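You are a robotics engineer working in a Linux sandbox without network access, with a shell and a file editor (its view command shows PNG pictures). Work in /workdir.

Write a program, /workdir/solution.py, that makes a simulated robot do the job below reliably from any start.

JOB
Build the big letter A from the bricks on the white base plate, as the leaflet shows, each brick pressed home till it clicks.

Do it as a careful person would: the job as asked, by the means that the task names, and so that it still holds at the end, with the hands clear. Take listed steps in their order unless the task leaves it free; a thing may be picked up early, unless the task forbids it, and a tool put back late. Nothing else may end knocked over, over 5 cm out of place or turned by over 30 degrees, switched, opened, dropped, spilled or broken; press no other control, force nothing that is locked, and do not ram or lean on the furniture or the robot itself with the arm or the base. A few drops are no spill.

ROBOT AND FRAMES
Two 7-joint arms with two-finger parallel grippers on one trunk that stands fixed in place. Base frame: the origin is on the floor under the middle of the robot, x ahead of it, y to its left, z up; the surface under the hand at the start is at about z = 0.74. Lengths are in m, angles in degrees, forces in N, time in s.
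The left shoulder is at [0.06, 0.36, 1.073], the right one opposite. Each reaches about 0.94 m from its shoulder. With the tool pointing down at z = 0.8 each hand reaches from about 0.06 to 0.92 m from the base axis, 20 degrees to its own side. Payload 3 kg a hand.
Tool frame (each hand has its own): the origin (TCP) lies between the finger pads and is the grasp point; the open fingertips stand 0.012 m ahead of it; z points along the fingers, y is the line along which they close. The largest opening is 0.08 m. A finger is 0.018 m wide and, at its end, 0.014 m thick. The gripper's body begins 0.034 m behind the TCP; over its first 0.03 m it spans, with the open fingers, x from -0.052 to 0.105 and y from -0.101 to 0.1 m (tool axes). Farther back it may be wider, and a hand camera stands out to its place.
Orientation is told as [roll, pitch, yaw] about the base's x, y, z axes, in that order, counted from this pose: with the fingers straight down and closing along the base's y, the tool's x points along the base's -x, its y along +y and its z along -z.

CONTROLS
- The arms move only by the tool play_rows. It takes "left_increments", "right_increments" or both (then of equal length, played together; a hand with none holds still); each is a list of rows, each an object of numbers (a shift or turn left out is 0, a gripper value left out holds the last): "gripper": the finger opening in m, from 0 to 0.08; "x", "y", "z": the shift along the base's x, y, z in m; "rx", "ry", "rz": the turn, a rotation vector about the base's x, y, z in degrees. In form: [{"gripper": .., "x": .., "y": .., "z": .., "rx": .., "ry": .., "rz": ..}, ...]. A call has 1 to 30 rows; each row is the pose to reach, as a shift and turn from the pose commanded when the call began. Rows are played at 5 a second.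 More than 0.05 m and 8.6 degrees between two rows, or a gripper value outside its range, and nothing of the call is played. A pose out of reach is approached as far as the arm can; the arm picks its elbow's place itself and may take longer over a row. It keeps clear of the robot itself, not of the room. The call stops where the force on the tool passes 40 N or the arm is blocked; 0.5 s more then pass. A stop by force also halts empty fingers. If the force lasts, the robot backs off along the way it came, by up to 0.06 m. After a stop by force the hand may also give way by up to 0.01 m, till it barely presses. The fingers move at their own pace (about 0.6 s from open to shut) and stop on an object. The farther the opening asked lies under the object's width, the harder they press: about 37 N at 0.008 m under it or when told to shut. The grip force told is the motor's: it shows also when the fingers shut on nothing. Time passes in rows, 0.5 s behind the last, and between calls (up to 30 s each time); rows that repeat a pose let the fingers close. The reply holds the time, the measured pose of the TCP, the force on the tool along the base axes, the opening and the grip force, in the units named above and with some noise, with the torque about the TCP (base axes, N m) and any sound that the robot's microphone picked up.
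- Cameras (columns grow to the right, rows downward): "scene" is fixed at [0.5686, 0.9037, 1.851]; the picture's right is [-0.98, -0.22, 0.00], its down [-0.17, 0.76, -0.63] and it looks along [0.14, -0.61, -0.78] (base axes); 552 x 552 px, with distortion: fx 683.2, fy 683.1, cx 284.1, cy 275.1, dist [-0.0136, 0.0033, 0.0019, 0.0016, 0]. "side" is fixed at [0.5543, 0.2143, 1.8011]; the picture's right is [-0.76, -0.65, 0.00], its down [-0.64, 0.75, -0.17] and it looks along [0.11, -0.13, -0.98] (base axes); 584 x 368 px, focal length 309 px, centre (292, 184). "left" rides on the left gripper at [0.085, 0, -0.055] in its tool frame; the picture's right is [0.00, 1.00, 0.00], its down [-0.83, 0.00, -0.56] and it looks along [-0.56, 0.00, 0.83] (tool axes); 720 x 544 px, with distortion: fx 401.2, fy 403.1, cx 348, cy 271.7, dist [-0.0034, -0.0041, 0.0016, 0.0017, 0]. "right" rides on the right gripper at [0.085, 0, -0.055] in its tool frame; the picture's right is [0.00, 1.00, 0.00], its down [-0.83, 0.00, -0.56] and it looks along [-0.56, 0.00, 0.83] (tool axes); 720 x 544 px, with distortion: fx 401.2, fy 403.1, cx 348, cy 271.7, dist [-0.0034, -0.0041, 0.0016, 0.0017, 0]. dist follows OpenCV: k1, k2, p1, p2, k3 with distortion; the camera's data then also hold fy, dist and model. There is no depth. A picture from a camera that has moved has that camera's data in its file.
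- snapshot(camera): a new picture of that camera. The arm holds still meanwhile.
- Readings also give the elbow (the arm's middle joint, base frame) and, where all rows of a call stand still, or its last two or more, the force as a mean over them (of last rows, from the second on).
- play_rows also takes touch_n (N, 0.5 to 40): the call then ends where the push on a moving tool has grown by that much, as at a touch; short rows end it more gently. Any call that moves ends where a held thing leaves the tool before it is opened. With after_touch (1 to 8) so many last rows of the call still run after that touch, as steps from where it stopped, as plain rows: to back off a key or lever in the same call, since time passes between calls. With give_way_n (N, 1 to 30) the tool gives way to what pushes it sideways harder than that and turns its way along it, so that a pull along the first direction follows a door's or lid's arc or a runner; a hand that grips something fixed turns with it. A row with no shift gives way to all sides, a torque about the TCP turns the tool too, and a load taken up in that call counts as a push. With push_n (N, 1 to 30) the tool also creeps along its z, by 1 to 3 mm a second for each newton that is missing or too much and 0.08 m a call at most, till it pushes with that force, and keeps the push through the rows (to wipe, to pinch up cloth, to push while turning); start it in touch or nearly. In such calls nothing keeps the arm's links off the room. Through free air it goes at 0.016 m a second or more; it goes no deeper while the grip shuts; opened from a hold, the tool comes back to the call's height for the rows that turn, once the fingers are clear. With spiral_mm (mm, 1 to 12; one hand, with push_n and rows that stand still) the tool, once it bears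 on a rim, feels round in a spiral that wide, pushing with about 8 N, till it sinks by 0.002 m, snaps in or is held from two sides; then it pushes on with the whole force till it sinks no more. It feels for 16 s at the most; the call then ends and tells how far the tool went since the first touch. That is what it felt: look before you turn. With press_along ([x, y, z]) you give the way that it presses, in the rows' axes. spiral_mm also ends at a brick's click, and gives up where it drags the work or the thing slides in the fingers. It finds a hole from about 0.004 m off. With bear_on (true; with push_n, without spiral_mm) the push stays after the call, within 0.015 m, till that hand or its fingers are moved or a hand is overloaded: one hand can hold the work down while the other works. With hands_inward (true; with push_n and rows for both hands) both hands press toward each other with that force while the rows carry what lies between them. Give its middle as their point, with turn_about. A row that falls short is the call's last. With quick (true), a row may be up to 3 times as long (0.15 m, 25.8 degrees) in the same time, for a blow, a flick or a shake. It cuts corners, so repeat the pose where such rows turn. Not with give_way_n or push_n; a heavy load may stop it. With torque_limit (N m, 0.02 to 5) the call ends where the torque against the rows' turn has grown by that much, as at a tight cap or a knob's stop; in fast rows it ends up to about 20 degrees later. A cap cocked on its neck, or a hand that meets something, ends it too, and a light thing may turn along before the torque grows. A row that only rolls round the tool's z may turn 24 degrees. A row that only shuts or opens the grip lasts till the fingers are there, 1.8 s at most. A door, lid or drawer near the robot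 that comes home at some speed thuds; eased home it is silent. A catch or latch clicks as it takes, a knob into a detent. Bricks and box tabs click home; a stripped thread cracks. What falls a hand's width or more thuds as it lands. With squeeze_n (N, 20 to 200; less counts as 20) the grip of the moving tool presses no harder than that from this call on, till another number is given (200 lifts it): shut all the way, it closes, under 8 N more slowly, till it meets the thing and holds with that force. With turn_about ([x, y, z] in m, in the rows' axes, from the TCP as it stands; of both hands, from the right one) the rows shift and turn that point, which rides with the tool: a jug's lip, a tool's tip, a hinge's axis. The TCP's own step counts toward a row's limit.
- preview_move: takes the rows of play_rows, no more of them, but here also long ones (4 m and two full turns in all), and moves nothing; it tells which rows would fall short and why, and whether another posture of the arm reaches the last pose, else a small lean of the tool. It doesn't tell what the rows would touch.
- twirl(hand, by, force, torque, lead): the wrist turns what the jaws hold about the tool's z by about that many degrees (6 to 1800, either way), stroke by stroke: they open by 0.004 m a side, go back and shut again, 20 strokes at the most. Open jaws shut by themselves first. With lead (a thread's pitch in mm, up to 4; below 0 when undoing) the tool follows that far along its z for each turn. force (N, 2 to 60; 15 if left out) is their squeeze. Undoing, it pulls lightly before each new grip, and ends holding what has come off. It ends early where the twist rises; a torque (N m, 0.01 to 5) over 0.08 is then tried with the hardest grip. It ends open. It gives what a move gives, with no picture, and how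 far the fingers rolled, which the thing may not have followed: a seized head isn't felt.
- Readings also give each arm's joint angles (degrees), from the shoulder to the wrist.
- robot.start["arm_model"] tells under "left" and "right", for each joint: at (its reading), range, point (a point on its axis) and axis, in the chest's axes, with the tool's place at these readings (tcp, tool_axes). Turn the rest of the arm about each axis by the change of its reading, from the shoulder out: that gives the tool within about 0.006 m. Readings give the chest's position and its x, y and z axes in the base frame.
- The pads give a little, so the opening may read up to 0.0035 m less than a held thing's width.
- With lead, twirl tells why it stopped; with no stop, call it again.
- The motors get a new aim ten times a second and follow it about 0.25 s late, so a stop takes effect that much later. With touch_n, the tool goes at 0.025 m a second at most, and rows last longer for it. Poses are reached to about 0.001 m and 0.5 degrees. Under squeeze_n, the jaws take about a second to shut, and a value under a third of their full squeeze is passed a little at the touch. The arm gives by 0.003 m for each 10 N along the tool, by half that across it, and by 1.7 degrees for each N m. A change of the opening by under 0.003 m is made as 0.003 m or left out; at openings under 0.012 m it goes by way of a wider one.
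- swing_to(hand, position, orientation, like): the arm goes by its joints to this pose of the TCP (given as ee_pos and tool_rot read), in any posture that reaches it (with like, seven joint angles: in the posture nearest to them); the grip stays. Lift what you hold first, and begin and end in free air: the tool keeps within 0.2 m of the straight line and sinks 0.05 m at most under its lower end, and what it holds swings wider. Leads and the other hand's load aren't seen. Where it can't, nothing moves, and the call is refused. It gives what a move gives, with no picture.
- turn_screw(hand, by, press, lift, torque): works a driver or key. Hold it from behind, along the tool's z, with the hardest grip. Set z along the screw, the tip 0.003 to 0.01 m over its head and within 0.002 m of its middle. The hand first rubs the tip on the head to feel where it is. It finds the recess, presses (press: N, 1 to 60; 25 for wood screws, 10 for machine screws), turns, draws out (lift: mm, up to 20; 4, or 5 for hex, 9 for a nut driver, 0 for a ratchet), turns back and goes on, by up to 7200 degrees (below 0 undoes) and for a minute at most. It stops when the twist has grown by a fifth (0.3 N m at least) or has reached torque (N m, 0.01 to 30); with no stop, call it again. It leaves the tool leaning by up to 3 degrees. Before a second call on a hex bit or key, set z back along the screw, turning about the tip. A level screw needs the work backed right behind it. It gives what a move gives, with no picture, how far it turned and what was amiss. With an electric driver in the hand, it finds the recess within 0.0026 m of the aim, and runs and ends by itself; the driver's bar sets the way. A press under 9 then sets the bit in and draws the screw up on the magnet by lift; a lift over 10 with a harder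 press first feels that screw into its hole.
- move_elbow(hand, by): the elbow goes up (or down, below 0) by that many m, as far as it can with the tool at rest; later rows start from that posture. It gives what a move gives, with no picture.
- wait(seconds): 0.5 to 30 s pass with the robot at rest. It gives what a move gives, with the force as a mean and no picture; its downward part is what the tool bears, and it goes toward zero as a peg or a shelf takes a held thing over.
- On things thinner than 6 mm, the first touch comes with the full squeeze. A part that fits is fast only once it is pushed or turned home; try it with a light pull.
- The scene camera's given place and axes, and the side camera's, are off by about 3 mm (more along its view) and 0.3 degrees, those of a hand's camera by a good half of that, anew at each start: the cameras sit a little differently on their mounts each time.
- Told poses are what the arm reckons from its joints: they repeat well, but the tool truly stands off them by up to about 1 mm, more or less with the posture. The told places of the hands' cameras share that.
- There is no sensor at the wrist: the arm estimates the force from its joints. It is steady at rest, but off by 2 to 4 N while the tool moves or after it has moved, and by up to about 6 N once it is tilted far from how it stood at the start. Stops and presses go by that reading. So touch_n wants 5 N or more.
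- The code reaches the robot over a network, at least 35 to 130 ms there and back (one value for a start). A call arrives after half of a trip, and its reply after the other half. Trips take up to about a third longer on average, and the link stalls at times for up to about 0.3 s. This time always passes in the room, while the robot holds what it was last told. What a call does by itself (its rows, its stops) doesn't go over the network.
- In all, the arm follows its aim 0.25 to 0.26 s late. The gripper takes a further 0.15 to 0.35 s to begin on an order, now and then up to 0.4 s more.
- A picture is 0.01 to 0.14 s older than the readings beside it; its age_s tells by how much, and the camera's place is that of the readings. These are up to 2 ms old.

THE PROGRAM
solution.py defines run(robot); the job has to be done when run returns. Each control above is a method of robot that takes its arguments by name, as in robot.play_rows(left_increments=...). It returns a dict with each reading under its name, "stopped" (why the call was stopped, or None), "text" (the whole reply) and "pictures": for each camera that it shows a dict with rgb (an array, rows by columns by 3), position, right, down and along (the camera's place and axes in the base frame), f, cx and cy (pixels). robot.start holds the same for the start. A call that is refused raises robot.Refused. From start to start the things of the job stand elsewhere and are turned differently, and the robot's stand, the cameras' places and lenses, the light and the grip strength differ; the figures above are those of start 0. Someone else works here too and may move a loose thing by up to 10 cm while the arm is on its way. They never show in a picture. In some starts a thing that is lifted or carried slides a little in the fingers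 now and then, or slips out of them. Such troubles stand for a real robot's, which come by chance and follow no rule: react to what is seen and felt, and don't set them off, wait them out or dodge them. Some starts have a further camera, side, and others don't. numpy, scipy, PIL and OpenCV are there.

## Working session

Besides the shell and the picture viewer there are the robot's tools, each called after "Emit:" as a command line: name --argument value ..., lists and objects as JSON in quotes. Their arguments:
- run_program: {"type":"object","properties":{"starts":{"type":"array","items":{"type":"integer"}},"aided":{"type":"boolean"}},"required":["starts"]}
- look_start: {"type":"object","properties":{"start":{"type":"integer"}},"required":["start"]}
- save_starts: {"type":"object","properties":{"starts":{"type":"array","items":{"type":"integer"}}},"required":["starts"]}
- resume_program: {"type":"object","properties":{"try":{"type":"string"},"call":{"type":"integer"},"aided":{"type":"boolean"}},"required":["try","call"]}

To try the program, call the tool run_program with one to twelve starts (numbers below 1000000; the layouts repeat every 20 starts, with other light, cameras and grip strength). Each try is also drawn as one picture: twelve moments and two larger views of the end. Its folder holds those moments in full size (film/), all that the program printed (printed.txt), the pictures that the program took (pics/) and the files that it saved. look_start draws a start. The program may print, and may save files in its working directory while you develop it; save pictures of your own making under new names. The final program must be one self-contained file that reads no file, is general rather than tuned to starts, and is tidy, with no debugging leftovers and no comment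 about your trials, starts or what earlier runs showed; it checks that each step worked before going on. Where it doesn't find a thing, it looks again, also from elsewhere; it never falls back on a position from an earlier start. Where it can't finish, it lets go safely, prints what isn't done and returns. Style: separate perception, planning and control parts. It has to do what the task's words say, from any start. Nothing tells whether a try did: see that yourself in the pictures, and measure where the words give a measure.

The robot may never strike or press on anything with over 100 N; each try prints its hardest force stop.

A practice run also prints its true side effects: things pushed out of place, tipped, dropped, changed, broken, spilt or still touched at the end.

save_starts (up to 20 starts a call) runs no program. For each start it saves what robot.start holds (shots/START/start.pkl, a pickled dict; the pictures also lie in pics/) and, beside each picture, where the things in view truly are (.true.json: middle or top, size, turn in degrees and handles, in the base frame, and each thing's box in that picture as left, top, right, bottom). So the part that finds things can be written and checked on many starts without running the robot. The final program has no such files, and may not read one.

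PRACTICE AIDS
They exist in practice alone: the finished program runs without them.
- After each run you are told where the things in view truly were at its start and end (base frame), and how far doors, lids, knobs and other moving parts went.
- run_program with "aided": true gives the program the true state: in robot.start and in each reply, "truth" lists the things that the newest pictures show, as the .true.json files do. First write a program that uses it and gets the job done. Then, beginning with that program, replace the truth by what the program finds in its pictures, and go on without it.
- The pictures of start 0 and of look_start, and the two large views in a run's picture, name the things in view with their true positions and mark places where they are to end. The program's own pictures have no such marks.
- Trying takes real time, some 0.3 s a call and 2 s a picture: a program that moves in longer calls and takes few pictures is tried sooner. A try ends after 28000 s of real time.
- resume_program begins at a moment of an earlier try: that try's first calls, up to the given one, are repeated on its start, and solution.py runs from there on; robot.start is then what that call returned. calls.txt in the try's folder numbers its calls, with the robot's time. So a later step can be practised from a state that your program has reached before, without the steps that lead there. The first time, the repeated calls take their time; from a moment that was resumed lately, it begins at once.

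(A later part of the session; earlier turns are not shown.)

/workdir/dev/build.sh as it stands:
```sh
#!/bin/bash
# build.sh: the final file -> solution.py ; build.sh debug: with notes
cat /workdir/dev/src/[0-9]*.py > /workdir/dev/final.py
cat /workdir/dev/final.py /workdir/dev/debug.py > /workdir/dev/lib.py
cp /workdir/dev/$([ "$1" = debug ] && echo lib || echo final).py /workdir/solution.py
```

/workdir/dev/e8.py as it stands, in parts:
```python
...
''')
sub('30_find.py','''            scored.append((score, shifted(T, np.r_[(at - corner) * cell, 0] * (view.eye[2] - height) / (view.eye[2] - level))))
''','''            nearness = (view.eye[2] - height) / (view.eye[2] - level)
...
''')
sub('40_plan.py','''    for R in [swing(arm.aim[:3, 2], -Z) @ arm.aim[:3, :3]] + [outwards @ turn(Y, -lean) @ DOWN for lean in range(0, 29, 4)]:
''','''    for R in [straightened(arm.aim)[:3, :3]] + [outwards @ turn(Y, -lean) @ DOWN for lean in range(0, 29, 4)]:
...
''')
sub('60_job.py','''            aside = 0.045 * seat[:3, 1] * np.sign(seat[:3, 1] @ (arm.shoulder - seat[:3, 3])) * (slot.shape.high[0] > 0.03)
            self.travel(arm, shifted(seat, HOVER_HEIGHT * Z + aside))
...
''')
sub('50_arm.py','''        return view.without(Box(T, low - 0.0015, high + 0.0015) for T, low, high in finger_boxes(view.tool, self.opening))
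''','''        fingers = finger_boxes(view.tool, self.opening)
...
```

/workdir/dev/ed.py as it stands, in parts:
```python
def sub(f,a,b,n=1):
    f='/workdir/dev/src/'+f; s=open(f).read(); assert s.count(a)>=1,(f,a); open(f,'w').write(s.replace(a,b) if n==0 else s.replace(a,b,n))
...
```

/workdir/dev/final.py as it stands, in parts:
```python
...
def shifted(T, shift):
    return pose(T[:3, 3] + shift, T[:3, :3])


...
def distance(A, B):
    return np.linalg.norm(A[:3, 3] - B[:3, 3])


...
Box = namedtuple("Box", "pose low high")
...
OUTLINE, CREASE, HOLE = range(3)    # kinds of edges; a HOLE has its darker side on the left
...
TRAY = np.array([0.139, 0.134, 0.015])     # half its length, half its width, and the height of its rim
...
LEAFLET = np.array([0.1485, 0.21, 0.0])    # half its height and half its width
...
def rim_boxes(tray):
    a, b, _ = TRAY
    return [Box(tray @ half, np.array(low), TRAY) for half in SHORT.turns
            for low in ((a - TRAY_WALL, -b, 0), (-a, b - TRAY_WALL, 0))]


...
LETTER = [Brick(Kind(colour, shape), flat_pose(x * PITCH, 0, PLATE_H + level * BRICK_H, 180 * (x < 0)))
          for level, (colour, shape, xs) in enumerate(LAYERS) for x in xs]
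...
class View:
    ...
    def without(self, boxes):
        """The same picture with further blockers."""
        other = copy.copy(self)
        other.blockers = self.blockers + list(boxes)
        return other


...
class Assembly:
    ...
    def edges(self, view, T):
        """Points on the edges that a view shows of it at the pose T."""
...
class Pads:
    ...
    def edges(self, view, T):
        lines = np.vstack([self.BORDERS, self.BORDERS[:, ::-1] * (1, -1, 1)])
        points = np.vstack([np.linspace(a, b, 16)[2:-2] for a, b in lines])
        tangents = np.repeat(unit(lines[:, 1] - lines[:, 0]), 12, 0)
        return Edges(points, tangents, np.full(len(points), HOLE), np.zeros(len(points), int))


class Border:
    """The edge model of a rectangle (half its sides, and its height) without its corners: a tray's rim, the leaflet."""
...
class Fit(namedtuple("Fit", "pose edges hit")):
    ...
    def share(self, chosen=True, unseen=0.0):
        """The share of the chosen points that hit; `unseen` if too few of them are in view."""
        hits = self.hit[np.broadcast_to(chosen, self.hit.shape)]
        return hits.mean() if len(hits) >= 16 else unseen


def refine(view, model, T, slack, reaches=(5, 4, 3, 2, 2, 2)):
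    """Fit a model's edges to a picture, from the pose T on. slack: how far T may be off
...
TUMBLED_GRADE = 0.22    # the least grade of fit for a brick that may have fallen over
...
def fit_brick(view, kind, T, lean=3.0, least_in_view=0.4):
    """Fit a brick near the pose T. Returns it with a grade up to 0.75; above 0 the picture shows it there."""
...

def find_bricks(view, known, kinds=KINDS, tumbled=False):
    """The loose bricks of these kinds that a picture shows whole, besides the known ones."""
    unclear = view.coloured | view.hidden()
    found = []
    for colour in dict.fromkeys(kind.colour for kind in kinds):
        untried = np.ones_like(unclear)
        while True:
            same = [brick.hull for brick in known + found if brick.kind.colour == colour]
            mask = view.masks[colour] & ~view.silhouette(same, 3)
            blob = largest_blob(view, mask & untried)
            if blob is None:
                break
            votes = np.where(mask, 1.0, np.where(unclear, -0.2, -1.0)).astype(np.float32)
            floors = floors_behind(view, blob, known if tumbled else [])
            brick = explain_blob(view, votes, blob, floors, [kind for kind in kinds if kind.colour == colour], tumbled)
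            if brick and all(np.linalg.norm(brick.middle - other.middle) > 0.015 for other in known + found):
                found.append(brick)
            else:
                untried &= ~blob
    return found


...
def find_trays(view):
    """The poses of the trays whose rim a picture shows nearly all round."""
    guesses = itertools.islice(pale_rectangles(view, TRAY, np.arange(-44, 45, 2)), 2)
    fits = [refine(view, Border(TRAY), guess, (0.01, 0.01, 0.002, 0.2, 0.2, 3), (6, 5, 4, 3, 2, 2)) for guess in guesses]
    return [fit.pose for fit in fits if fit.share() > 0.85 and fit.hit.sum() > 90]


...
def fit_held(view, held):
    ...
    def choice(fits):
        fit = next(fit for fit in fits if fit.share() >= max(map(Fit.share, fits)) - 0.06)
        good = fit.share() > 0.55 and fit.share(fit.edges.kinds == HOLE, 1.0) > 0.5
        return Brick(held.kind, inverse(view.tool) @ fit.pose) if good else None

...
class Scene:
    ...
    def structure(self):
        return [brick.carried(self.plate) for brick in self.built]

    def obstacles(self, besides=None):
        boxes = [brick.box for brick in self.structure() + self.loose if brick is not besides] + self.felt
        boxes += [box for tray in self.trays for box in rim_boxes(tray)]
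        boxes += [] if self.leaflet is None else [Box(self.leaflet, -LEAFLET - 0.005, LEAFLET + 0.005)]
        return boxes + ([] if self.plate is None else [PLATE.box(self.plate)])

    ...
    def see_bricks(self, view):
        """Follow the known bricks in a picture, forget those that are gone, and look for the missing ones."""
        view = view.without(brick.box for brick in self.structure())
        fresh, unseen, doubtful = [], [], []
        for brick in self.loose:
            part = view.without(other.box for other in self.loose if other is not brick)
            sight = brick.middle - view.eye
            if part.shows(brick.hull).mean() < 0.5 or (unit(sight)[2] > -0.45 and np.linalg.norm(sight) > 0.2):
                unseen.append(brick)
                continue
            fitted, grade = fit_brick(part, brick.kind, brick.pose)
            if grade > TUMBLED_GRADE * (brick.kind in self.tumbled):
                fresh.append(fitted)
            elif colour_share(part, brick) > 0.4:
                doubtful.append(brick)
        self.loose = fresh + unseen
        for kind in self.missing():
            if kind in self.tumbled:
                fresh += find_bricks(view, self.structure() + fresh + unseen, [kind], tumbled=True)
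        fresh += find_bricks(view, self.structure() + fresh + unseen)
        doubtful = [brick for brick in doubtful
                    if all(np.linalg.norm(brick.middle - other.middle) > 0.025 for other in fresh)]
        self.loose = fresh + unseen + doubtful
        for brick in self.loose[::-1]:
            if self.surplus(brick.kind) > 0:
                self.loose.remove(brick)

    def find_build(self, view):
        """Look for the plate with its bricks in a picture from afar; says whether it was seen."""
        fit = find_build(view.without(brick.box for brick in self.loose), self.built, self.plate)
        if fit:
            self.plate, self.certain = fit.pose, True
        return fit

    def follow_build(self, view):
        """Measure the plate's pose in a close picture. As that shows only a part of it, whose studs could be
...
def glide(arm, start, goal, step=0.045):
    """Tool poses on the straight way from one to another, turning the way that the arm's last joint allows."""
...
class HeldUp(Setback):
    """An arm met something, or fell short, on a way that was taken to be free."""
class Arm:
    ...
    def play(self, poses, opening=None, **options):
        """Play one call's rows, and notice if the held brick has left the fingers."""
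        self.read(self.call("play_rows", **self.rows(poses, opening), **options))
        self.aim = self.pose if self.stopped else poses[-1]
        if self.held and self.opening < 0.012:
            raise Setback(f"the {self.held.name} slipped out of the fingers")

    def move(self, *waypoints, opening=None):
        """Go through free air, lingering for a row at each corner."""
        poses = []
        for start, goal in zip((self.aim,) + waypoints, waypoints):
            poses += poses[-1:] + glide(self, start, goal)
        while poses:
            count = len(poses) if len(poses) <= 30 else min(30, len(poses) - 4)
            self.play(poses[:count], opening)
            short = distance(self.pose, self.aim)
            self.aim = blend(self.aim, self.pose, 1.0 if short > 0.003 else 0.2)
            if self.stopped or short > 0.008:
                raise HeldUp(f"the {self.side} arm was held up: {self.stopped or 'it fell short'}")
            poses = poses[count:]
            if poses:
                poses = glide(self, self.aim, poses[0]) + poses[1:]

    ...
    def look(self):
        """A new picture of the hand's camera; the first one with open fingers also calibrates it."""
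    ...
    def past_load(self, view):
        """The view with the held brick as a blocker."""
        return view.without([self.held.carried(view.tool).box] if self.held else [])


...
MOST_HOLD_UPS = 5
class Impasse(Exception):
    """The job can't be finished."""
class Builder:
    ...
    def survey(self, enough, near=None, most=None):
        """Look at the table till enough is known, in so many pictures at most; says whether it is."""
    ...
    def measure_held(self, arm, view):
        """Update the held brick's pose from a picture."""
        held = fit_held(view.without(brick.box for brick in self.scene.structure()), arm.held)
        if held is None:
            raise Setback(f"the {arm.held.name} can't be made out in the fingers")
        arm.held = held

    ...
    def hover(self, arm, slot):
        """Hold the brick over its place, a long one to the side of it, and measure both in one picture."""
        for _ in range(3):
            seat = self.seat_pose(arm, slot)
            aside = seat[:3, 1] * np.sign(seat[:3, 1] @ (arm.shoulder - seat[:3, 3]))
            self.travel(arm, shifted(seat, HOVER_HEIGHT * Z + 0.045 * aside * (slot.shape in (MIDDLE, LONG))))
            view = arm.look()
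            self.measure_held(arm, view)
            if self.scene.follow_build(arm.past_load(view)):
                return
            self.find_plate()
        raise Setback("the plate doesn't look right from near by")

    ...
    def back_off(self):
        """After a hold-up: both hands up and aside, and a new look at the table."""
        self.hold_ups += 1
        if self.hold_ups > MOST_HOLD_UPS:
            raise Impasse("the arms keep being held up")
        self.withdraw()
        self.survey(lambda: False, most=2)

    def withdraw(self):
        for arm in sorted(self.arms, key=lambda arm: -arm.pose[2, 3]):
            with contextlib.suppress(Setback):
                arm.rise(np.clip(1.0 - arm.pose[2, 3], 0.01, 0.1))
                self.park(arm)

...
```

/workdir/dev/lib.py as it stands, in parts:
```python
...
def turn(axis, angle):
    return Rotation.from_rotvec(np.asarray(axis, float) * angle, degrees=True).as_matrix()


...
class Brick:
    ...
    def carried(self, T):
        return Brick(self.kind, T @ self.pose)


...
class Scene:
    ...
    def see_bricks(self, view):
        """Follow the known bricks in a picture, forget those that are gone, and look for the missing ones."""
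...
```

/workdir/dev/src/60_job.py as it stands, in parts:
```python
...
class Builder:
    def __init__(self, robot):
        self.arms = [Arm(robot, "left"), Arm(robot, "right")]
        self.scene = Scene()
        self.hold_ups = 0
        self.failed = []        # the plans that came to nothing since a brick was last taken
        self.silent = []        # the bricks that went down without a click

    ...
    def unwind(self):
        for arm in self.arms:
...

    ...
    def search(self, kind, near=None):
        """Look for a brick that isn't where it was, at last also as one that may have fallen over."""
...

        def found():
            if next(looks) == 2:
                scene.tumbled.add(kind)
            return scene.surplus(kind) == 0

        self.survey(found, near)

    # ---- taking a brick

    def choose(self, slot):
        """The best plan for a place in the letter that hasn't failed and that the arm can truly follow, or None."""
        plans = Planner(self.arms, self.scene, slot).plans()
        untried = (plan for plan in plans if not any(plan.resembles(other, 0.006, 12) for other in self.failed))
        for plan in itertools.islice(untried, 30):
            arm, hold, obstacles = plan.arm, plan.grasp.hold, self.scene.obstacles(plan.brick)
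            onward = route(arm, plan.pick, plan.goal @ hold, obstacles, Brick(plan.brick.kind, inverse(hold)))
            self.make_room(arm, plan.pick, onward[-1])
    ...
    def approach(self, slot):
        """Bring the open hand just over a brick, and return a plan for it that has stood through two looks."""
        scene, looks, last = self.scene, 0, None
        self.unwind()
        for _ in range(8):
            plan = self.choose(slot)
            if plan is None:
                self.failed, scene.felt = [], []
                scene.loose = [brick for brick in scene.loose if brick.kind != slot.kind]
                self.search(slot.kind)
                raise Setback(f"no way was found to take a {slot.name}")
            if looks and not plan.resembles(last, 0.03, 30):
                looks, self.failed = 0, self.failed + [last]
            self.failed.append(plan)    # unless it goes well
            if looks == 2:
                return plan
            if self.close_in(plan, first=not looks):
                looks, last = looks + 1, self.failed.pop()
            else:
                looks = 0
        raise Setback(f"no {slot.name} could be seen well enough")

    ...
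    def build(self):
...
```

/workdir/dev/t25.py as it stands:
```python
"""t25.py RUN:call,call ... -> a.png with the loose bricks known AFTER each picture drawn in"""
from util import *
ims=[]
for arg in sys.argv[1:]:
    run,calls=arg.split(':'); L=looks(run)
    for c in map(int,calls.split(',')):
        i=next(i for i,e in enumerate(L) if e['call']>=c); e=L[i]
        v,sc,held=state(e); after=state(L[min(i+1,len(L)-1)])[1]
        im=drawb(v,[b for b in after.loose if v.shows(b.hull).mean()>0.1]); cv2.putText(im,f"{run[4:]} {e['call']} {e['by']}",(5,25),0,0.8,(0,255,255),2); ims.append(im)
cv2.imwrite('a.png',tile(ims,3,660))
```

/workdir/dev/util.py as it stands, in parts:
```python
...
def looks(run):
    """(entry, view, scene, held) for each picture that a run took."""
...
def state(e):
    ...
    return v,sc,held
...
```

View /workdir/dev/a.png

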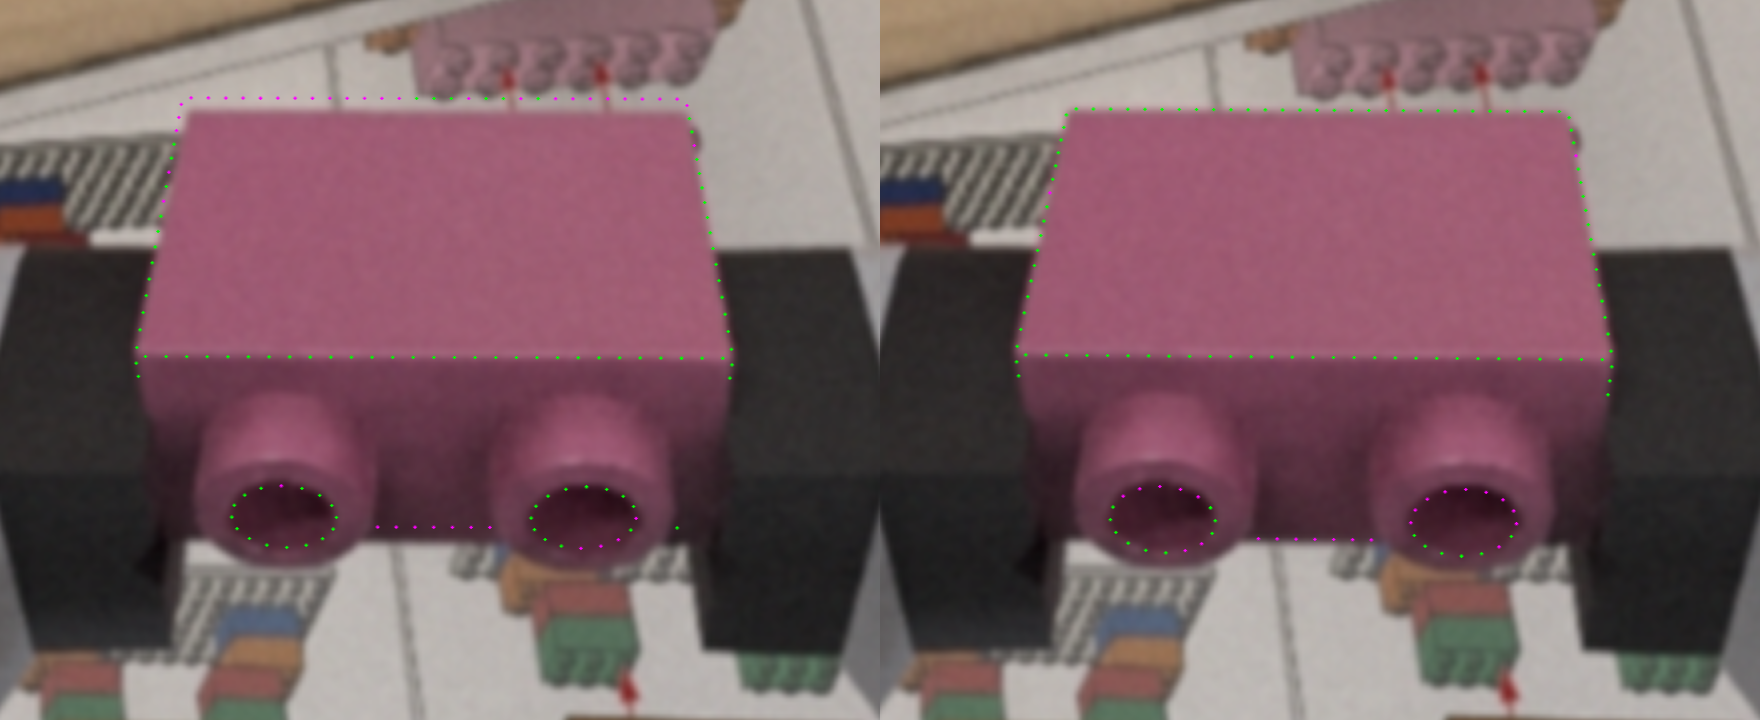

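```bash
cd /workdir/dev && export OMP_NUM_THREADS=1 OPENBLAS_NUM_THREADS=1 && cat ed.py && cp -r src /tmp/src_before && python - <<'EOF'
from ed import *
F,P,A,J='30_find.py','40_plan.py','50_arm.py','60_job.py'
import os
fix=lambda f: f if os.path.exists('src/'+f) else f
sub(F,"""        good = fit.share() > 0.55 and fit.share(fit.edges.kinds == HOLE, 1.0) > 0.5
""","""        good = fit.share() > 0.55 and fit.share() + fit.share(fit.edges.kinds == HOLE, 1.0) > 1.1
""")
sub(F,"""    fits = [refine(view, Border(TRAY), guess, (0.01, 0.01, 0.002, 0.2, 0.2, 3), (6, 5, 4, 3, 2, 2)) for guess in guesses]
""","""    slack = (0.01, 0.01, 0.002, 0.2, 0.2, 3)
    fits = [refine(view, Border(TRAY), guess, slack, (6, 5, 4, 3, 2, 2)) for guess in guesses]
""")
sub(F,"""    def obstacles(self, besides=None):
        boxes = [brick.box for brick in self.structure() + self.loose if brick is not besides] + self.felt
        boxes += [box for tray in self.trays for box in rim_boxes(tray)]
        boxes += [] if self.leaflet is None else [Box(self.leaflet, -LEAFLET - 0.005, LEAFLET + 0.005)]
        return boxes""","""    def leaflet_boxes(self):
        return [] if self.leaflet is None else [Box(self.leaflet, -LEAFLET - 0.005, LEAFLET + 0.005)]

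    def obstacles(self, besides=None):
        boxes = [brick.box for brick in self.structure() + self.loose if brick is not besides] + self.felt
        boxes += [box for tray in self.trays for box in rim_boxes(tray)] + self.leaflet_boxes()
        return boxes""")
sub(F,"""        view = view.without(brick.box for brick in self.structure())
        fresh, unseen, doubtful = [], [], []
""","""        view = view.without([brick.box for brick in self.structure()] + self.leaflet_boxes())
        fresh, unseen, doubtful = [], [], []
""")
sub(F,"""                fresh += find_bricks(view, self.structure() + fresh + unseen, [kind], tumbled=True)
""","""                known = self.structure() + fresh + unseen
                fresh += find_bricks(view, known, [kind], tumbled=True) or self.on_next_seat(view, kind, known)
""")
sub(F,"""    def find_build(self, view):
""","""    def on_next_seat(self, view, kind, known):
        \"\"\"As a list, a brick that has fallen onto its own place, where it may not stand out by its colour.\"\"\"
        slot = LETTER[min(len(self.built), len(LETTER) - 1)]
        if slot.kind != kind:
            return []
        brick, grade = fit_brick(view, kind, shifted(self.plate @ slot.pose, 0.003 * Z))
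        return [brick] if grade > TUMBLED_GRADE and is_new(brick, known) else []

    def find_build(self, view):
""")
sub(F,"""            if brick and all(np.linalg.norm(brick.middle - other.middle) > 0.015 for other in known + found):
""","""            if brick and is_new(brick, known + found):
""")
sub(F,"""        doubtful = [brick for brick in doubtful
                    if all(np.linalg.norm(brick.middle - other.middle) > 0.025 for other in fresh)]
        self.loose = fresh + unseen + doubtful
""","""        self.loose = fresh + unseen + [brick for brick in doubtful if is_new(brick, fresh, 0.025)]
""")
sub(F,"""def find_bricks(view, known,""","""def is_new(brick, known, apart=0.015):
    return all(np.linalg.norm(brick.middle - other.middle) > apart for other in known)


def find_bricks(view, known,""")
sub(A,"""            short = distance(self.pose, self.aim)
            self.aim = blend""","""            short = distance(self.pose, self.aim)
            if short > 0.003 and np.linalg.norm(self.force) > 10:   # it leans on something: ease off
                self.play(glide(self, self.aim, self.pose))
                raise HeldUp(f"the {self.side} hand met something")
            self.aim = blend""")
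sub(J,"""            view = arm.look()
            self.measure_held(arm, view)
            if self.scene.follow_build(arm.past_load(view)):
                return
""","""            view = arm.look()
            if self.scene.follow_build(arm.past_load(view)):
                return self.measure_held(arm, view)
""")
sub(J,"""        self.hold_ups += 1
        if self.hold_ups > MOST_HOLD_UPS:
            raise Impasse("the arms keep being held up")
        self.withdraw()
        self.survey(lambda: False, most=2)
""","""        self.withdraw()
        self.survey(lambda: False, most=2)
        self.hold_ups += 1
        if self.hold_ups > MOST_HOLD_UPS:
            raise Impasse("the arms keep being held up")
""")
EOF
sed -i '$ { /^$/d }' src/30_find.py; head -3 src/40_plan.py | cat -A | head -3; tail -2 src/30_find.py | cat -A | cut -c1-60; bash build.sh; grep -n -B3 "=== planning" final.py | cut -c1-80
```

```text
def sub(f,a,b,n=1):
    f='/workdir/dev/src/'+f; s=open(f).read(); assert s.count(a)>=1,(f,a); open(f,'w').write(s.replace(a,b) if n==0 else s.replace(a,b,n))
def cut(f,a,b,new):
    f='/workdir/dev/src/'+f; s=open(f).read(); i=s.index(a); j=s.index(b,i) if b else len(s); open(f,'w').write(s[:i]+new+s[j:])
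$
# ============================================================ planning$
$
        view = view.without(brick.box for brick in others)$
        return bool(fit) and fit.share(fit.edges.parts == le
883-        view = view.without(brick.box for brick in others)
884-        return bool(fit) and fit.share(fit.edges.parts == len(self.built)) >
885-
886:# ============================================================ planning
```

```bash
cd /workdir/dev && export OMP_NUM_THREADS=1 OPENBLAS_NUM_THREADS=1 && sed -i '1s/^$/\n/' src/40_plan.py && bash build.sh && cat > t32.py <<'EOF'
from util import *
from multiprocessing import Pool
def job(run):
    out=[]
    try: L=looks(run)
    except Exception as x: return []
    for e in L:
        if e['plate'] is not None and e['by'] in('views','close_in','confirm') and e['built']<16 and (e['by']=='views' or e['built']>=14):
            v,sc,held=state(e)
            if held: v=v.without([held.carried(v.tool).box])
            if e['by']=='views': sc.find_build(v)
            v=v.without([b.box for b in sc.structure()]+sc.leaflet_boxes())
            slot=LETTER[e['built']]
            b,g=fit_brick(v,slot.kind,shifted(sc.plate@slot.pose,0.003*Z))
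            if g>-1: out.append((run,e['call'],e['by'],e['built'],round(g,2),np.round(1000*(b.pose-sc.plate@slot.pose)[:3,3],1)))
    return out
runs=sorted(os.path.basename(r) for r in glob.glob('/workdir/runs/02[4-8]*'))
with Pool(2) as p: R=sum(p.map(job,runs),[])
print(len(R))
for r in R:
    if r[4]>-0.05: print(*r)
EOF
python t32.py; python - <<'EOF'
from util import *
e=[x for x in looks('028_start69') if x['call']==571][0]
v,sc,held=state(e); sc.find_build(v); print(sc.leaflet is not None, sc.tumbled and 1)
import time; t=time.time(); sc.see_bricks(v); print(time.time()-t,[(b.name,b.middle) for b in sc.loose])
EOF
```

```text
80
024_start56 256 views 8 0.58 [ 0.1 -0.2  0.3]
025_start76 502 confirm 15 0.03 [-2.5 -2.2 -0.7]
026_start41 124 views 3 0.51 [ 0.6 -0.1  1.7]
026_start41 214 views 6 0.57 [0.5 0.1 2. ]
026_start41 282 views 8 0.26 [ 0.1 -0.2  3.4]
026_start45 41 views 0 0.67 [ 1.3 -0.9  2.6]
027_start61 58 views 1 0.64 [ 0.4 -0.   2.6]
027_start62 52 views 1 0.43 [0.5 1.6 3.8]
027_start62 590 views 13 0.65 [0.7 0.  2.5]
027_start65 140 views 4 0.46 [-0.1  0.3  2.3]
027_start65 460 views 13 0.58 [0.5 0.  2.6]
028_start66 450 views 12 0.6 [ 1.1 -0.1  1.5]
028_start66 641 views 15 -0.04 [0.  2.2 3. ]
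028_start69 571 views 14 0.45 [0.3 0.1 3.3]
028_start69 592 views 14 -0.0 [1.3 1.  2.4]
028_start69 624 views 14 0.07 [0.1 2.6 3.2]
028_start69 677 views 14 0.12 [0.  1.8 2.9]
028_start69 709 views 14 0.13 [-0.6  2.1  3.2]
028_start69 741 views 14 0.11 [-0.7  2.2  3.1]
028_start71 634 views 14 0.24 [4.8 1.  3.1]
True 1
3.943938732147217 [('pink sloped 2x2 brick', array([0.67, 0.23, 0.75])), ('pink sloped 2x2 brick', array([0.66, 0.02, 0.91]))]
```

```bash
cd /workdir/dev && export OMP_NUM_THREADS=1 OPENBLAS_NUM_THREADS=1 && grep -n "\[6[2-9]\|\[7" ../runs/028_start71/notes.txt | grep -v "view \|find_build" | cut -c1-200 | head -40; grep "\[2[45]" ../runs/024_start56/notes.txt | cut -c1-160; python t25.py 028_start71:634,637,700,760,800,860
```

```text
26:[62]     follow 0.99 979 [-0.3  0.1  0.4]
27:[70] blue 2x3 brick: left BUILD cost 0.2 open 0.056 hold [ 0.  0. 18.] from [0.628 0.272 0.763] tilt 0 to [0.592 0.033 0.765] tilt 0
28:[76]     SLID 2.2 [0.  0.1 2.2] [-0.   0.   0.1]
29:[76]     follow 0.98 467 [ 0.1 -0.4 -0.6]
225:[623] pink sloped 2x2 brick: left BUILD cost 0.7 open 0.056 hold [-2.  0. 18.] from [0.628 0.307 0.763] tilt 1 to [0.646 0.012 0.917] tilt 1
226:[628] DROPPED pink sloped 2x2 brick in ['move', 'outer', 'play'] row 10/12 at [0.6421, 0.0953, 0.949]
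227:[631]     STOP ['play', 'move', 'travel'] the held thing left the tool
228:[631] SETBACK the pink sloped 2x2 brick slipped out of the fingers
229:[631]     search pink sloped 2x2 ['recover', 'persist']
232:[634]     found [(array([0.739, 0.239, 0.755]), array([ 0.02, -0.01,  1.  ])), (array([0.636, 0.112, 0.761]), array([-0.77,  0.3 , -0.56]))]
233:[642] pink sloped 2x2 brick: left LAY cost 2.3 open 0.056 hold [ 0.  0. 14.] from [0.741 0.24  0.759] tilt 1 to [0.671 0.234 0.759] tilt 0 up [0. 0. 1.]
234:[659] pink sloped 2x2 brick: left BUILD cost 1.3 open 0.056 hold [-2.  0. 18.] from [0.673 0.233 0.763] tilt 1 to [0.674 0.005 0.918] tilt 0
235:[665]     follow 0.95 932 [0.2 0.7 0.2]
237:[670]     heard click in ['play', 'press', 'set_on']
240:[671]     set_on (0, 0) height -0.1 squeeze 23.0
241:[674]     follow 0.95 1037 [ 0.3 -0.1  0.2]
242:[674]     search pink sloped 2x2 ['approach', 'work_on']
245:[677]     found [(array([0.636, 0.113, 0.753]), array([ 0.01, -0.  ,  1.  ]))]
246:[677] SETBACK no way was found to take a pink sloped 2x2 brick
247:[677]     search pink sloped 2x2 ['approach', 'work_on']
250:[680]     found [(array([0.637, 0.113, 0.752]), array([ 0.01, -0.  ,  1.  ]))]
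251:[680] SETBACK no way was found to take a pink sloped 2x2 brick
252:[680]     search pink sloped 2x2 ['approach', 'work_on']
255:[683]     found [(array([0.636, 0.113, 0.752]), array([ 0.01, -0.  ,  1.  ]))]
256:[683] SETBACK no way was found to take a pink sloped 2x2 brick
257:[683]     search pink sloped 2x2 ['approach', 'work_on']
260:[686]     found [(array([0.637, 0.113, 0.752]), array([ 0.01, -0.  ,  1.  ]))]
261:[686] SETBACK no way was found to take a pink sloped 2x2 brick
262:[686]     search pink sloped 2x2 ['approach', 'work_on']
265:[689]     found [(array([0.636, 0.113, 0.753]), array([ 0.01, -0.  ,  1.  ]))]
266:[689] SETBACK no way was found to take a pink sloped 2x2 brick
267:[689]     search pink sloped 2x2 ['approach', 'work_on']
270:[692]     found [(array([0.637, 0.113, 0.752]), array([ 0.01, -0.  ,  1.  ]))]
271:[692] SETBACK no way was found to take a pink sloped 2x2 brick
272:[692]     search pink sloped 2x2 ['approach', 'work_on']
275:[695]     found [(array([0.636, 0.114, 0.753]), array([ 0.02, -0.  ,  1.  ]))]
276:[695] SETBACK no way was found to take a pink sloped 2x2 brick
277:[695]     search pink sloped 2x2 ['approach', 'work_on']
280:[698]     found [(array([0.639, 0.112, 0.752]), array([-0.6 ,  0.03, -0.8 ]))]
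281:[698] SETBACK no way was found to take a pink sloped 2x2 brick
[246]     short 25.5 0.3 ht_grasp_force: 0.1
[246] SETBACK the left arm was held up: it fell short
[252]     view left [0.5  0.27 1.08] missing []
[253]     find_build None None
[255]     view right [ 0.5  -0.27  1.08] missing []
[256]     find_build 0.97 [-2.9  1.5  1.8]
[256]     unwinding right [-84.3, -49.1, 75.1, 117.4, 39.2, 100.8, -24.4]
[258]     at home [-86.4, -51.8, 74.6, 128.2, 51.0, 77.8, -35.4]
[259]     unwound [1.3, -8.6, 0.6, 132.8, 0.3, 55.5, 2.0]Traceback (most recent call last):
  File "/workdir/dev/t25.py", line 7, in <module>
    i=next(i for i,e in enumerate(L) if e['call']>=c); e=L[i]
StopIteration
```

View /workdir/dev/a.png

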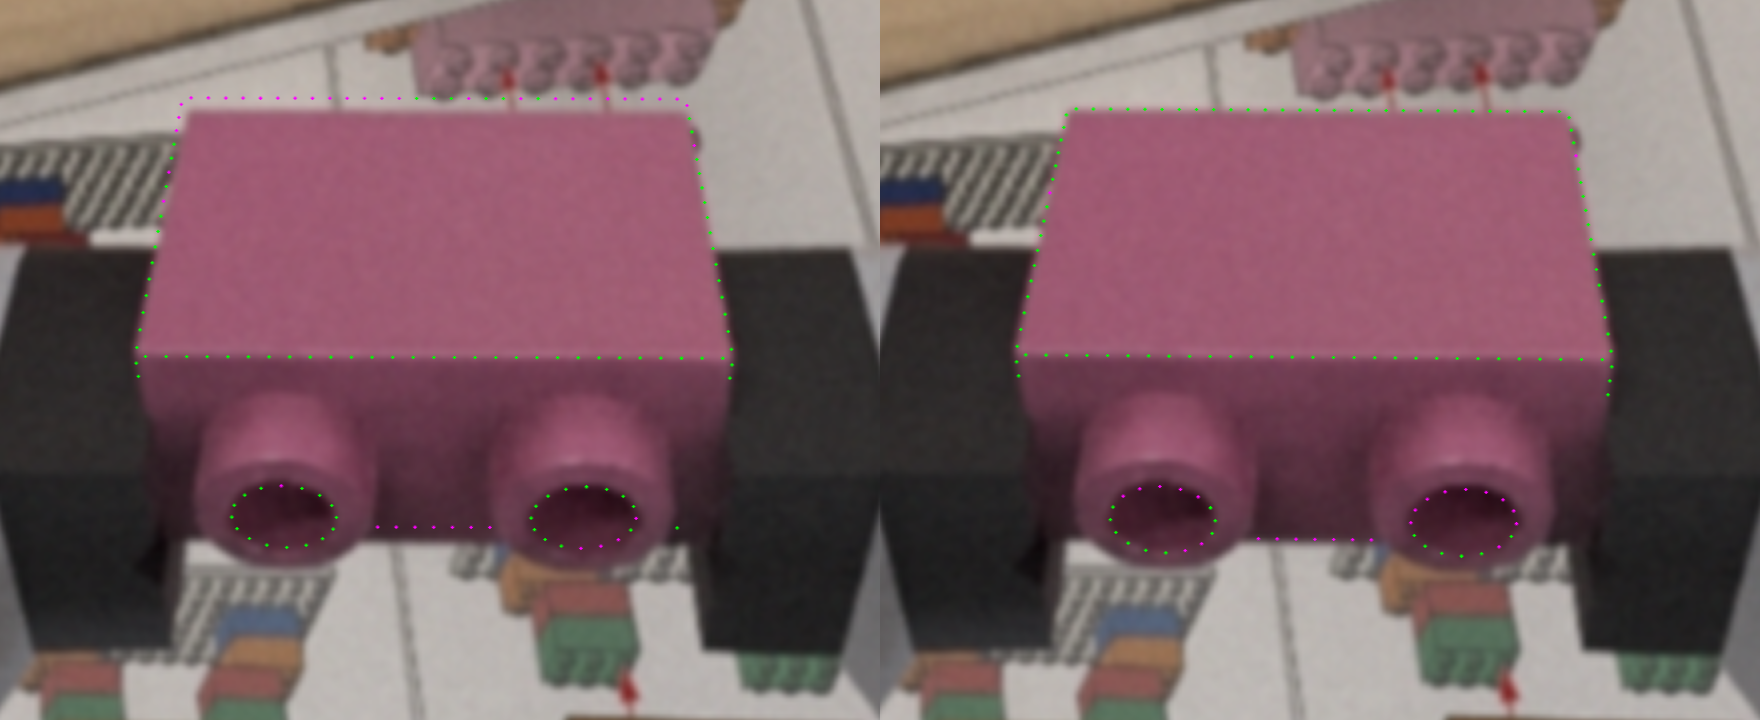

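```bash
cd /workdir/dev && export OMP_NUM_THREADS=1 OPENBLAS_NUM_THREADS=1 && python - <<'EOF'
from ed import *
sub('30_find.py',"grade > TUMBLED_GRADE and is_new","grade > 1.6 * TUMBLED_GRADE and is_new")
EOF
bash build.sh; python t25.py 028_start71:634,677 028_start66:$(grep -o "^\[[0-9]*\]     found" ../runs/028_start66/notes.txt | tail -1 | tr -dc 0-9); tail -22 ../runs/028_start66/notes.txt | grep -v "view \|find_build" | cut -c1-200; cat t26.py
```

```text
    set_on   [-0.3  0.1 -2.7] [-0.2  1.2 17. ] 
    set_on   [-0.3  0.2 -2.7] [-0.5  0.8  0.8] 
[591]     set_on (0, 0) height 0.6 squeeze 40.9
[594]     follow 0.91 805 [0.1 0.5 0.4]
[606] pink sloped 2x2 brick: left LAY cost 8.2 open 0.056 hold [-10.   0.   6.] from [0.646 0.266 0.762] tilt 50 to [0.642 0.275 0.769] tilt 39 up [-0.8  0.   0.6]
[625] pink sloped 2x2 brick: left BUILD cost 0.8 open 0.056 hold [-2.  0. 18.] from [0.642 0.275 0.762] tilt 3 to [0.652 0.037 0.918] tilt 0
[628] SPOILT [68.  9.  0.] 0
[631] SETBACK the pink sloped 2x2 brick can't be made out in the fingers
[633]     STOP ['play', 'move', 'travel'] stopped in row 12 (left hand): the force on the tool passed its limit at 40 N (the readings are from
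[633] SETBACK the left arm was held up: stopped in row 12 (left hand): the force on the tool passed its limit at 40 N (the readings are from after the stop); the commanded pose is now the measured one
[660] pink sloped 2x2 brick: left BUILD cost 0.8 open 0.056 hold [-2.  0. 18.] from [0.602 0.27  0.762] tilt 3 to [0.652 0.037 0.919] tilt 0
[666]     SLID 2.5 [-0.7  0.  -1.3] [ 0.2 -3.3  0.3]
[666]     follow 0.87 709 [-0.3  0.3 -1.5]
[670]     heard click in ['play', 'press', 'set_on']
    set_on   [ 0.  0. -3.] [-0.8  0.1  8.8] 
    set_on   [ 0.   0.1 -3. ] [-0.7  0.5  1.2] 
[671]     set_on (0, 0) height 0.3 squeeze 40.8
[674]     follow 0.89 784 [0.1 0.5 0.2]
"""Monte Carlo: share of dropped bricks (along the carrying path) for which the planner has a plan."""
from t24 import *
import time
rng=np.random.default_rng(int(sys.argv[1])); N=int(sys.argv[2])
runs=['024_start42','024_start44','024_start52','025_start53','025_start57','025_start58','025_start59','025_start60','025_start63','025_start68','025_start74','025_start76']
LL={r:pickle.load(open(f'/workdir/runs/{r}/looks.pkl','rb')) for r in runs}
def scene_of(e):
    sc=Scene(); sc.plate=e['plate']; sc.built=LETTER[:e['built']]; sc.trays=e['trays']; sc.loose=[Brick(KINDS[k],T) for k,T in e['loose']]
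    mid=np.mean([t[:3,3] for t in sc.trays],0); sc.leaflet=flat_pose(sc.plate[0,3]+0.195,sc.plate[1,3]-0.01,TABLE_Z,-5)@LEAFLET_STAND
    return sc
def sample_case():
    while True:
        r=rng.choice(runs); es=[e for e in LL[r] if e['by']=='hover']; e=es[rng.integers(len(es))]
        sc=scene_of(e); slot=LETTER[e['built']]; goal=slot.carried(sc.plate)
        tray=sc.trays[rng.integers(2)]; f=rng.uniform(0.2,1.0)
        p=(1-f)*tray[:3,3]+f*goal.middle+np.r_[rng.normal(0,0.03,2),0]
        base=[-Z,-Z,-Z,Z,Y,-Y][rng.integers(6)]
        if slot.shape.sloped and base is Z: base=slot.shape.bases[-1]
        R=turn(Z,rng.uniform(0,360))@swing(base,-Z)
        on=np.all(np.abs(apply(inverse(sc.plate),p))[:2]<PLATE.high[:2])
        b=Brick(slot.kind,slot.shape.resting(R,np.r_[p[:2],TABLE_Z+PLATE_H+STUD_H+0.0008 if on else sc.floor_at(p)]))
        if gap(b.box,sc.obstacles())>0.0001:
            sc.loose=[x for x in sc.loose if x.kind!=slot.kind]+[b]
            return r,sc,slot,b,on,base
if __name__=='__main__':
  res=[]
  for i in range(N):
    r,sc,slot,b,on,base=sample_case(); t=time.process_time()
    p=next(Planner([FakeArm('left'),FakeArm('right')],sc,slot).plans(),None)
    loc=apply(inverse(sc.plate),b.middle)
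    tag='NONE' if p is None else 'other' if p.brick is not b else 'build' if p.final else 'lay%s'%np.round(p.goal[2,:3]).astype(int)
    res.append(tag[:3]); print(r[4:],len(sc.built),b.name,'plate' if on else 'table',base,np.round(loc*1000),tag,round(time.process_time()-t,1),flush=True)
  print({k:res.count(k) for k in set(res)})
```

View /workdir/dev/a.png

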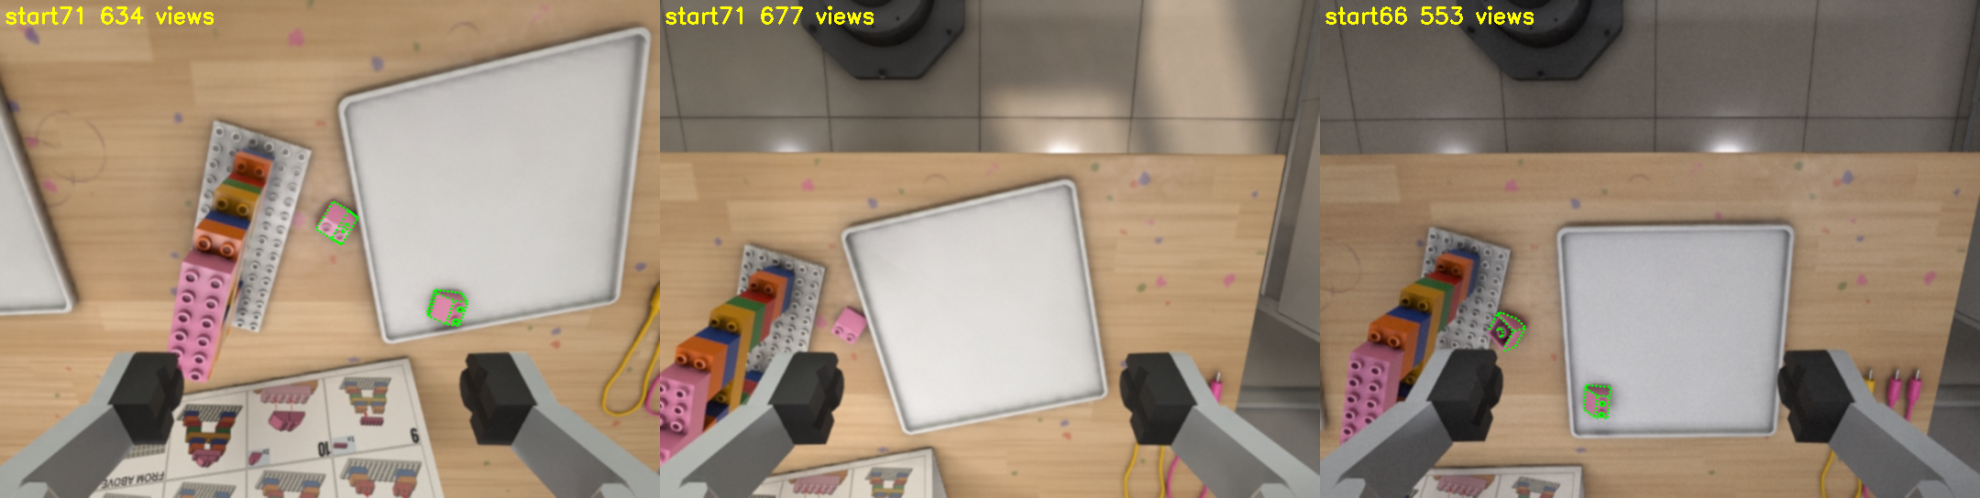

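```bash
cd /workdir/dev && export OMP_NUM_THREADS=1 OPENBLAS_NUM_THREADS=1 && python - <<'EOF'
from ed import *
J='60_job.py'
sub(J,"""                self.failed, scene.felt = [], []
                scene.loose = [brick for brick in scene.loose if brick.kind != slot.kind]
                self.search(slot.kind)
                raise""","""                self.search_anew(slot.kind)
                raise""")
sub(J,"""        scene, looks, last = self.scene, 0, None
        self.unwind()""","""        looks, last = 0, None
        self.unwind()""")
sub(J,"""    # ---- taking a brick
""","""    def search_anew(self, kind):
        \"\"\"Forget how the loose bricks of a kind lie, and look for them again, each time from another side.\"\"\"
        scene, self.side_step = self.scene, turn(Z, 100) @ self.side_step
        near = next((brick.middle + self.side_step for brick in scene.loose[::-1] if brick.kind == kind), None)
        scene.loose = [brick for brick in scene.loose if brick.kind != kind]
        self.failed, scene.felt = [], []
        self.search(kind, near)

    # ---- taking a brick
""")
sub(J,"""        self.hold_ups = 0
""","""        self.hold_ups = 0
        self.side_step = 0.04 * X
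""")
EOF
bash build.sh; cat > s_short.py <<'EOF'
def carry_on(robot, b, arm, slot):
    b.build()
EOF
python mkresume.py 028_start69 568 s_short.py
```

```text
564 hover 14
```

Emit:
resume_program --try "028_start69" --call 568

```text
start 69: the program ran to its end; ended at 816 s after 70 calls; force stops 0; side effects: none; picture: runs/030_start69/film.png
truly, at the start (base frame, m): white base plate middle [0.67, 0.035, 0.745], turned -145.0 degrees; blue two-by-three brick middle [0.566, -0.274, 0.757], turned 84.0 degrees; blue two-by-three brick middle [0.488, -0.201, 0.757], turned -81.0 degrees; orange two-by-three brick middle [0.577, -0.363, 0.757], turned -86.0 degrees; orange two-by-three brick middle [0.531, 0.436, 0.757], turned -104.0 degrees; red two-by-three brick middle [0.49, -0.283, 0.757], turned -89.0 degrees; red two-by-three brick middle [0.572, -0.199, 0.757], turned -82.0 degrees; green two-by-three brick middle [0.586, 0.26, 0.757], turned -94.0 degrees; green two-by-three brick middle [0.517, 0.355, 0.757], turned -95.0 degrees; yellow two-by-ten brick middle [0.688, 0.358, 0.757], turned -100.0 degrees; blue two-by-three brick middle [0.6, 0.341, 0.757], turned -100.0 degrees; blue two-by-three brick middle [0.614, 0.421, 0.757], turned -97.0 degrees; orange two-by-three brick middle [0.661, -0.36, 0.757], turned -94.0 degrees; orange two-by-three brick middle [0.493, -0.365, 0.757], turned -87.0 degrees; pink two-by-six brick middle [0.657, -0.23, 0.757], turned -91.0 degrees; pink two-by-two sloped brick middle [0.503, 0.274, 0.757], turned -95.0 degrees
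truly, at the end (base frame, m): white base plate middle [0.668, 0.03, 0.745], turned -146.0 degrees; blue two-by-three brick middle [0.701, 0.052, 0.854], turned 34.0 degrees; blue two-by-three brick middle [0.635, 0.007, 0.854], turned -146.0 degrees; orange two-by-three brick middle [0.635, 0.007, 0.873], turned -146.0 degrees; orange two-by-three brick middle [0.727, 0.07, 0.777], turned -146.0 degrees; red two-by-three brick middle [0.621, -0.002, 0.796], turned -146.0 degrees; red two-by-three brick middle [0.714, 0.061, 0.796], turned -146.0 degrees; green two-by-three brick middle [0.714, 0.061, 0.816], turned -146.0 degrees; green two-by-three brick middle [0.621, -0.002, 0.816], turned -146.0 degrees; yellow two-by-ten brick middle [0.668, 0.03, 0.835], turned -146.0 degrees; blue two-by-three brick middle [0.727, 0.07, 0.758], turned -146.0 degrees; blue two-by-three brick middle [0.608, -0.011, 0.758], turned -146.0 degrees; orange two-by-three brick middle [0.701, 0.052, 0.873], turned -146.0 degrees; orange two-by-three brick middle [0.608, -0.011, 0.777], turned -146.0 degrees; pink two-by-six brick middle [0.668, 0.029, 0.893], turned -146.0 degrees; pink two-by-two sloped brick middle [0.655, 0.021, 0.912], turned -146.0 degrees
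The letter A is built.
```

```bash
cd /workdir && cut -c1-200 runs/030_start69/notes.txt; bash dev/build.sh; python -m pyflakes solution.py 2>&1 | head; awk 'length>120' solution.py | wc -l
```

```text
[568]     search pink sloped 2x2 ['recover', 'persist']
[571]     view left [0.59 0.02 1.04] for ['survey', 'search', 'recover'] missing ['pinksloped 2x2']
[571]     find_build 0.89 1422 [ 1.   0.5 -0.1]
[571]     found [(array([0.667, 0.229, 0.753]), array([0.02, 0.02, 1.  ])), (array([0.655, 0.021, 0.912]), array([0.  , 0.03, 1.  ]))]
[572]     follow 0.91 1400 [-0.1 -0.2 -0.2]
[573]     follow 0.91 1401 [-0.   0.   0.1]
[574]     follow 0.91 1401 [-0. -0.  0.]
[575]     follow 0.91 1396 [ 0. -0. -0.]
[576]     follow 0.91 1405 [ 0.  0. -0.]
[577]     follow 0.92 1407 [ 0.  0. -0.]
[578]     follow 0.91 1403 [-0. -0.  0.]
[579]     follow 0.91 1392 [0. 0. 0.]
[580]     follow 0.92 1407 [0. 0. 0.]
[581]     follow 0.91 1400 [-0.  0. -0.]
[582]     follow 0.91 1401 [ 0. -0. -0.]
[583]     follow 0.91 1405 [-0.   0.   0.1]
[584]     follow 0.91 1405 [ 0.  -0.  -0.1]
[585]     follow 0.91 1402 [-0. -0. -0.]
[593] pink sloped 2x2 brick: left BUILD cost 0.7 open 0.056 hold [-2.  0. 18.] from [0.656 0.023 0.921] tilt 2 to [0.657 0.022 0.917] tilt 0
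[599]     MISSED/FREE
[601]     follow 0.96 714 [-1.5  0.9  0. ]
    set_on   [ 0.1 -0.5 -2.6] [-0.6  1.3 10.2] 
[606]     heard click in ['play', 'press', 'set_on']
    set_on   [ 0.  -0.4 -3.1] [-0.7  1.4 17.6] 
    set_on   [ 0.1 -0.5 -3.1] [-0.3  1.2  3. ] 
[607]     set_on (0, 0) height 0.2 squeeze 25.2
[610]     follow 0.95 763 [-0.2 -0.3  0.1]
[618] pink sloped 2x2 brick: left BUILD cost 0.8 open 0.056 hold [-2.  0. 18.] from [0.666 0.231 0.762] tilt 1 to [0.679 0.037 0.917] tilt 0
[624]     follow 0.88 644 [ 1.   0.1 -0.1]
    set_on   [ 0.3 -0.2 -0.6] [ 0.5 -0.3 11.2] 
[629]     heard click in ['play', 'press', 'set_on']
    set_on   [ 0.  -0.2 -2.7] [ 0.3  1.5 15.2] 
    set_on   [ 0.1 -0.2 -2.7] [-0.5  1.1  2.2] 
[630]     set_on (0, 0) height 0.6 squeeze 25.2
[633]     follow 0.84 692 [ 0.4 -0.3  0. ]
[638]     swung from [22.1, -15.4, -54.7, 131.5, -14.6, 58.5, 10.8]
python3.13: No module named pyflakes
0
```

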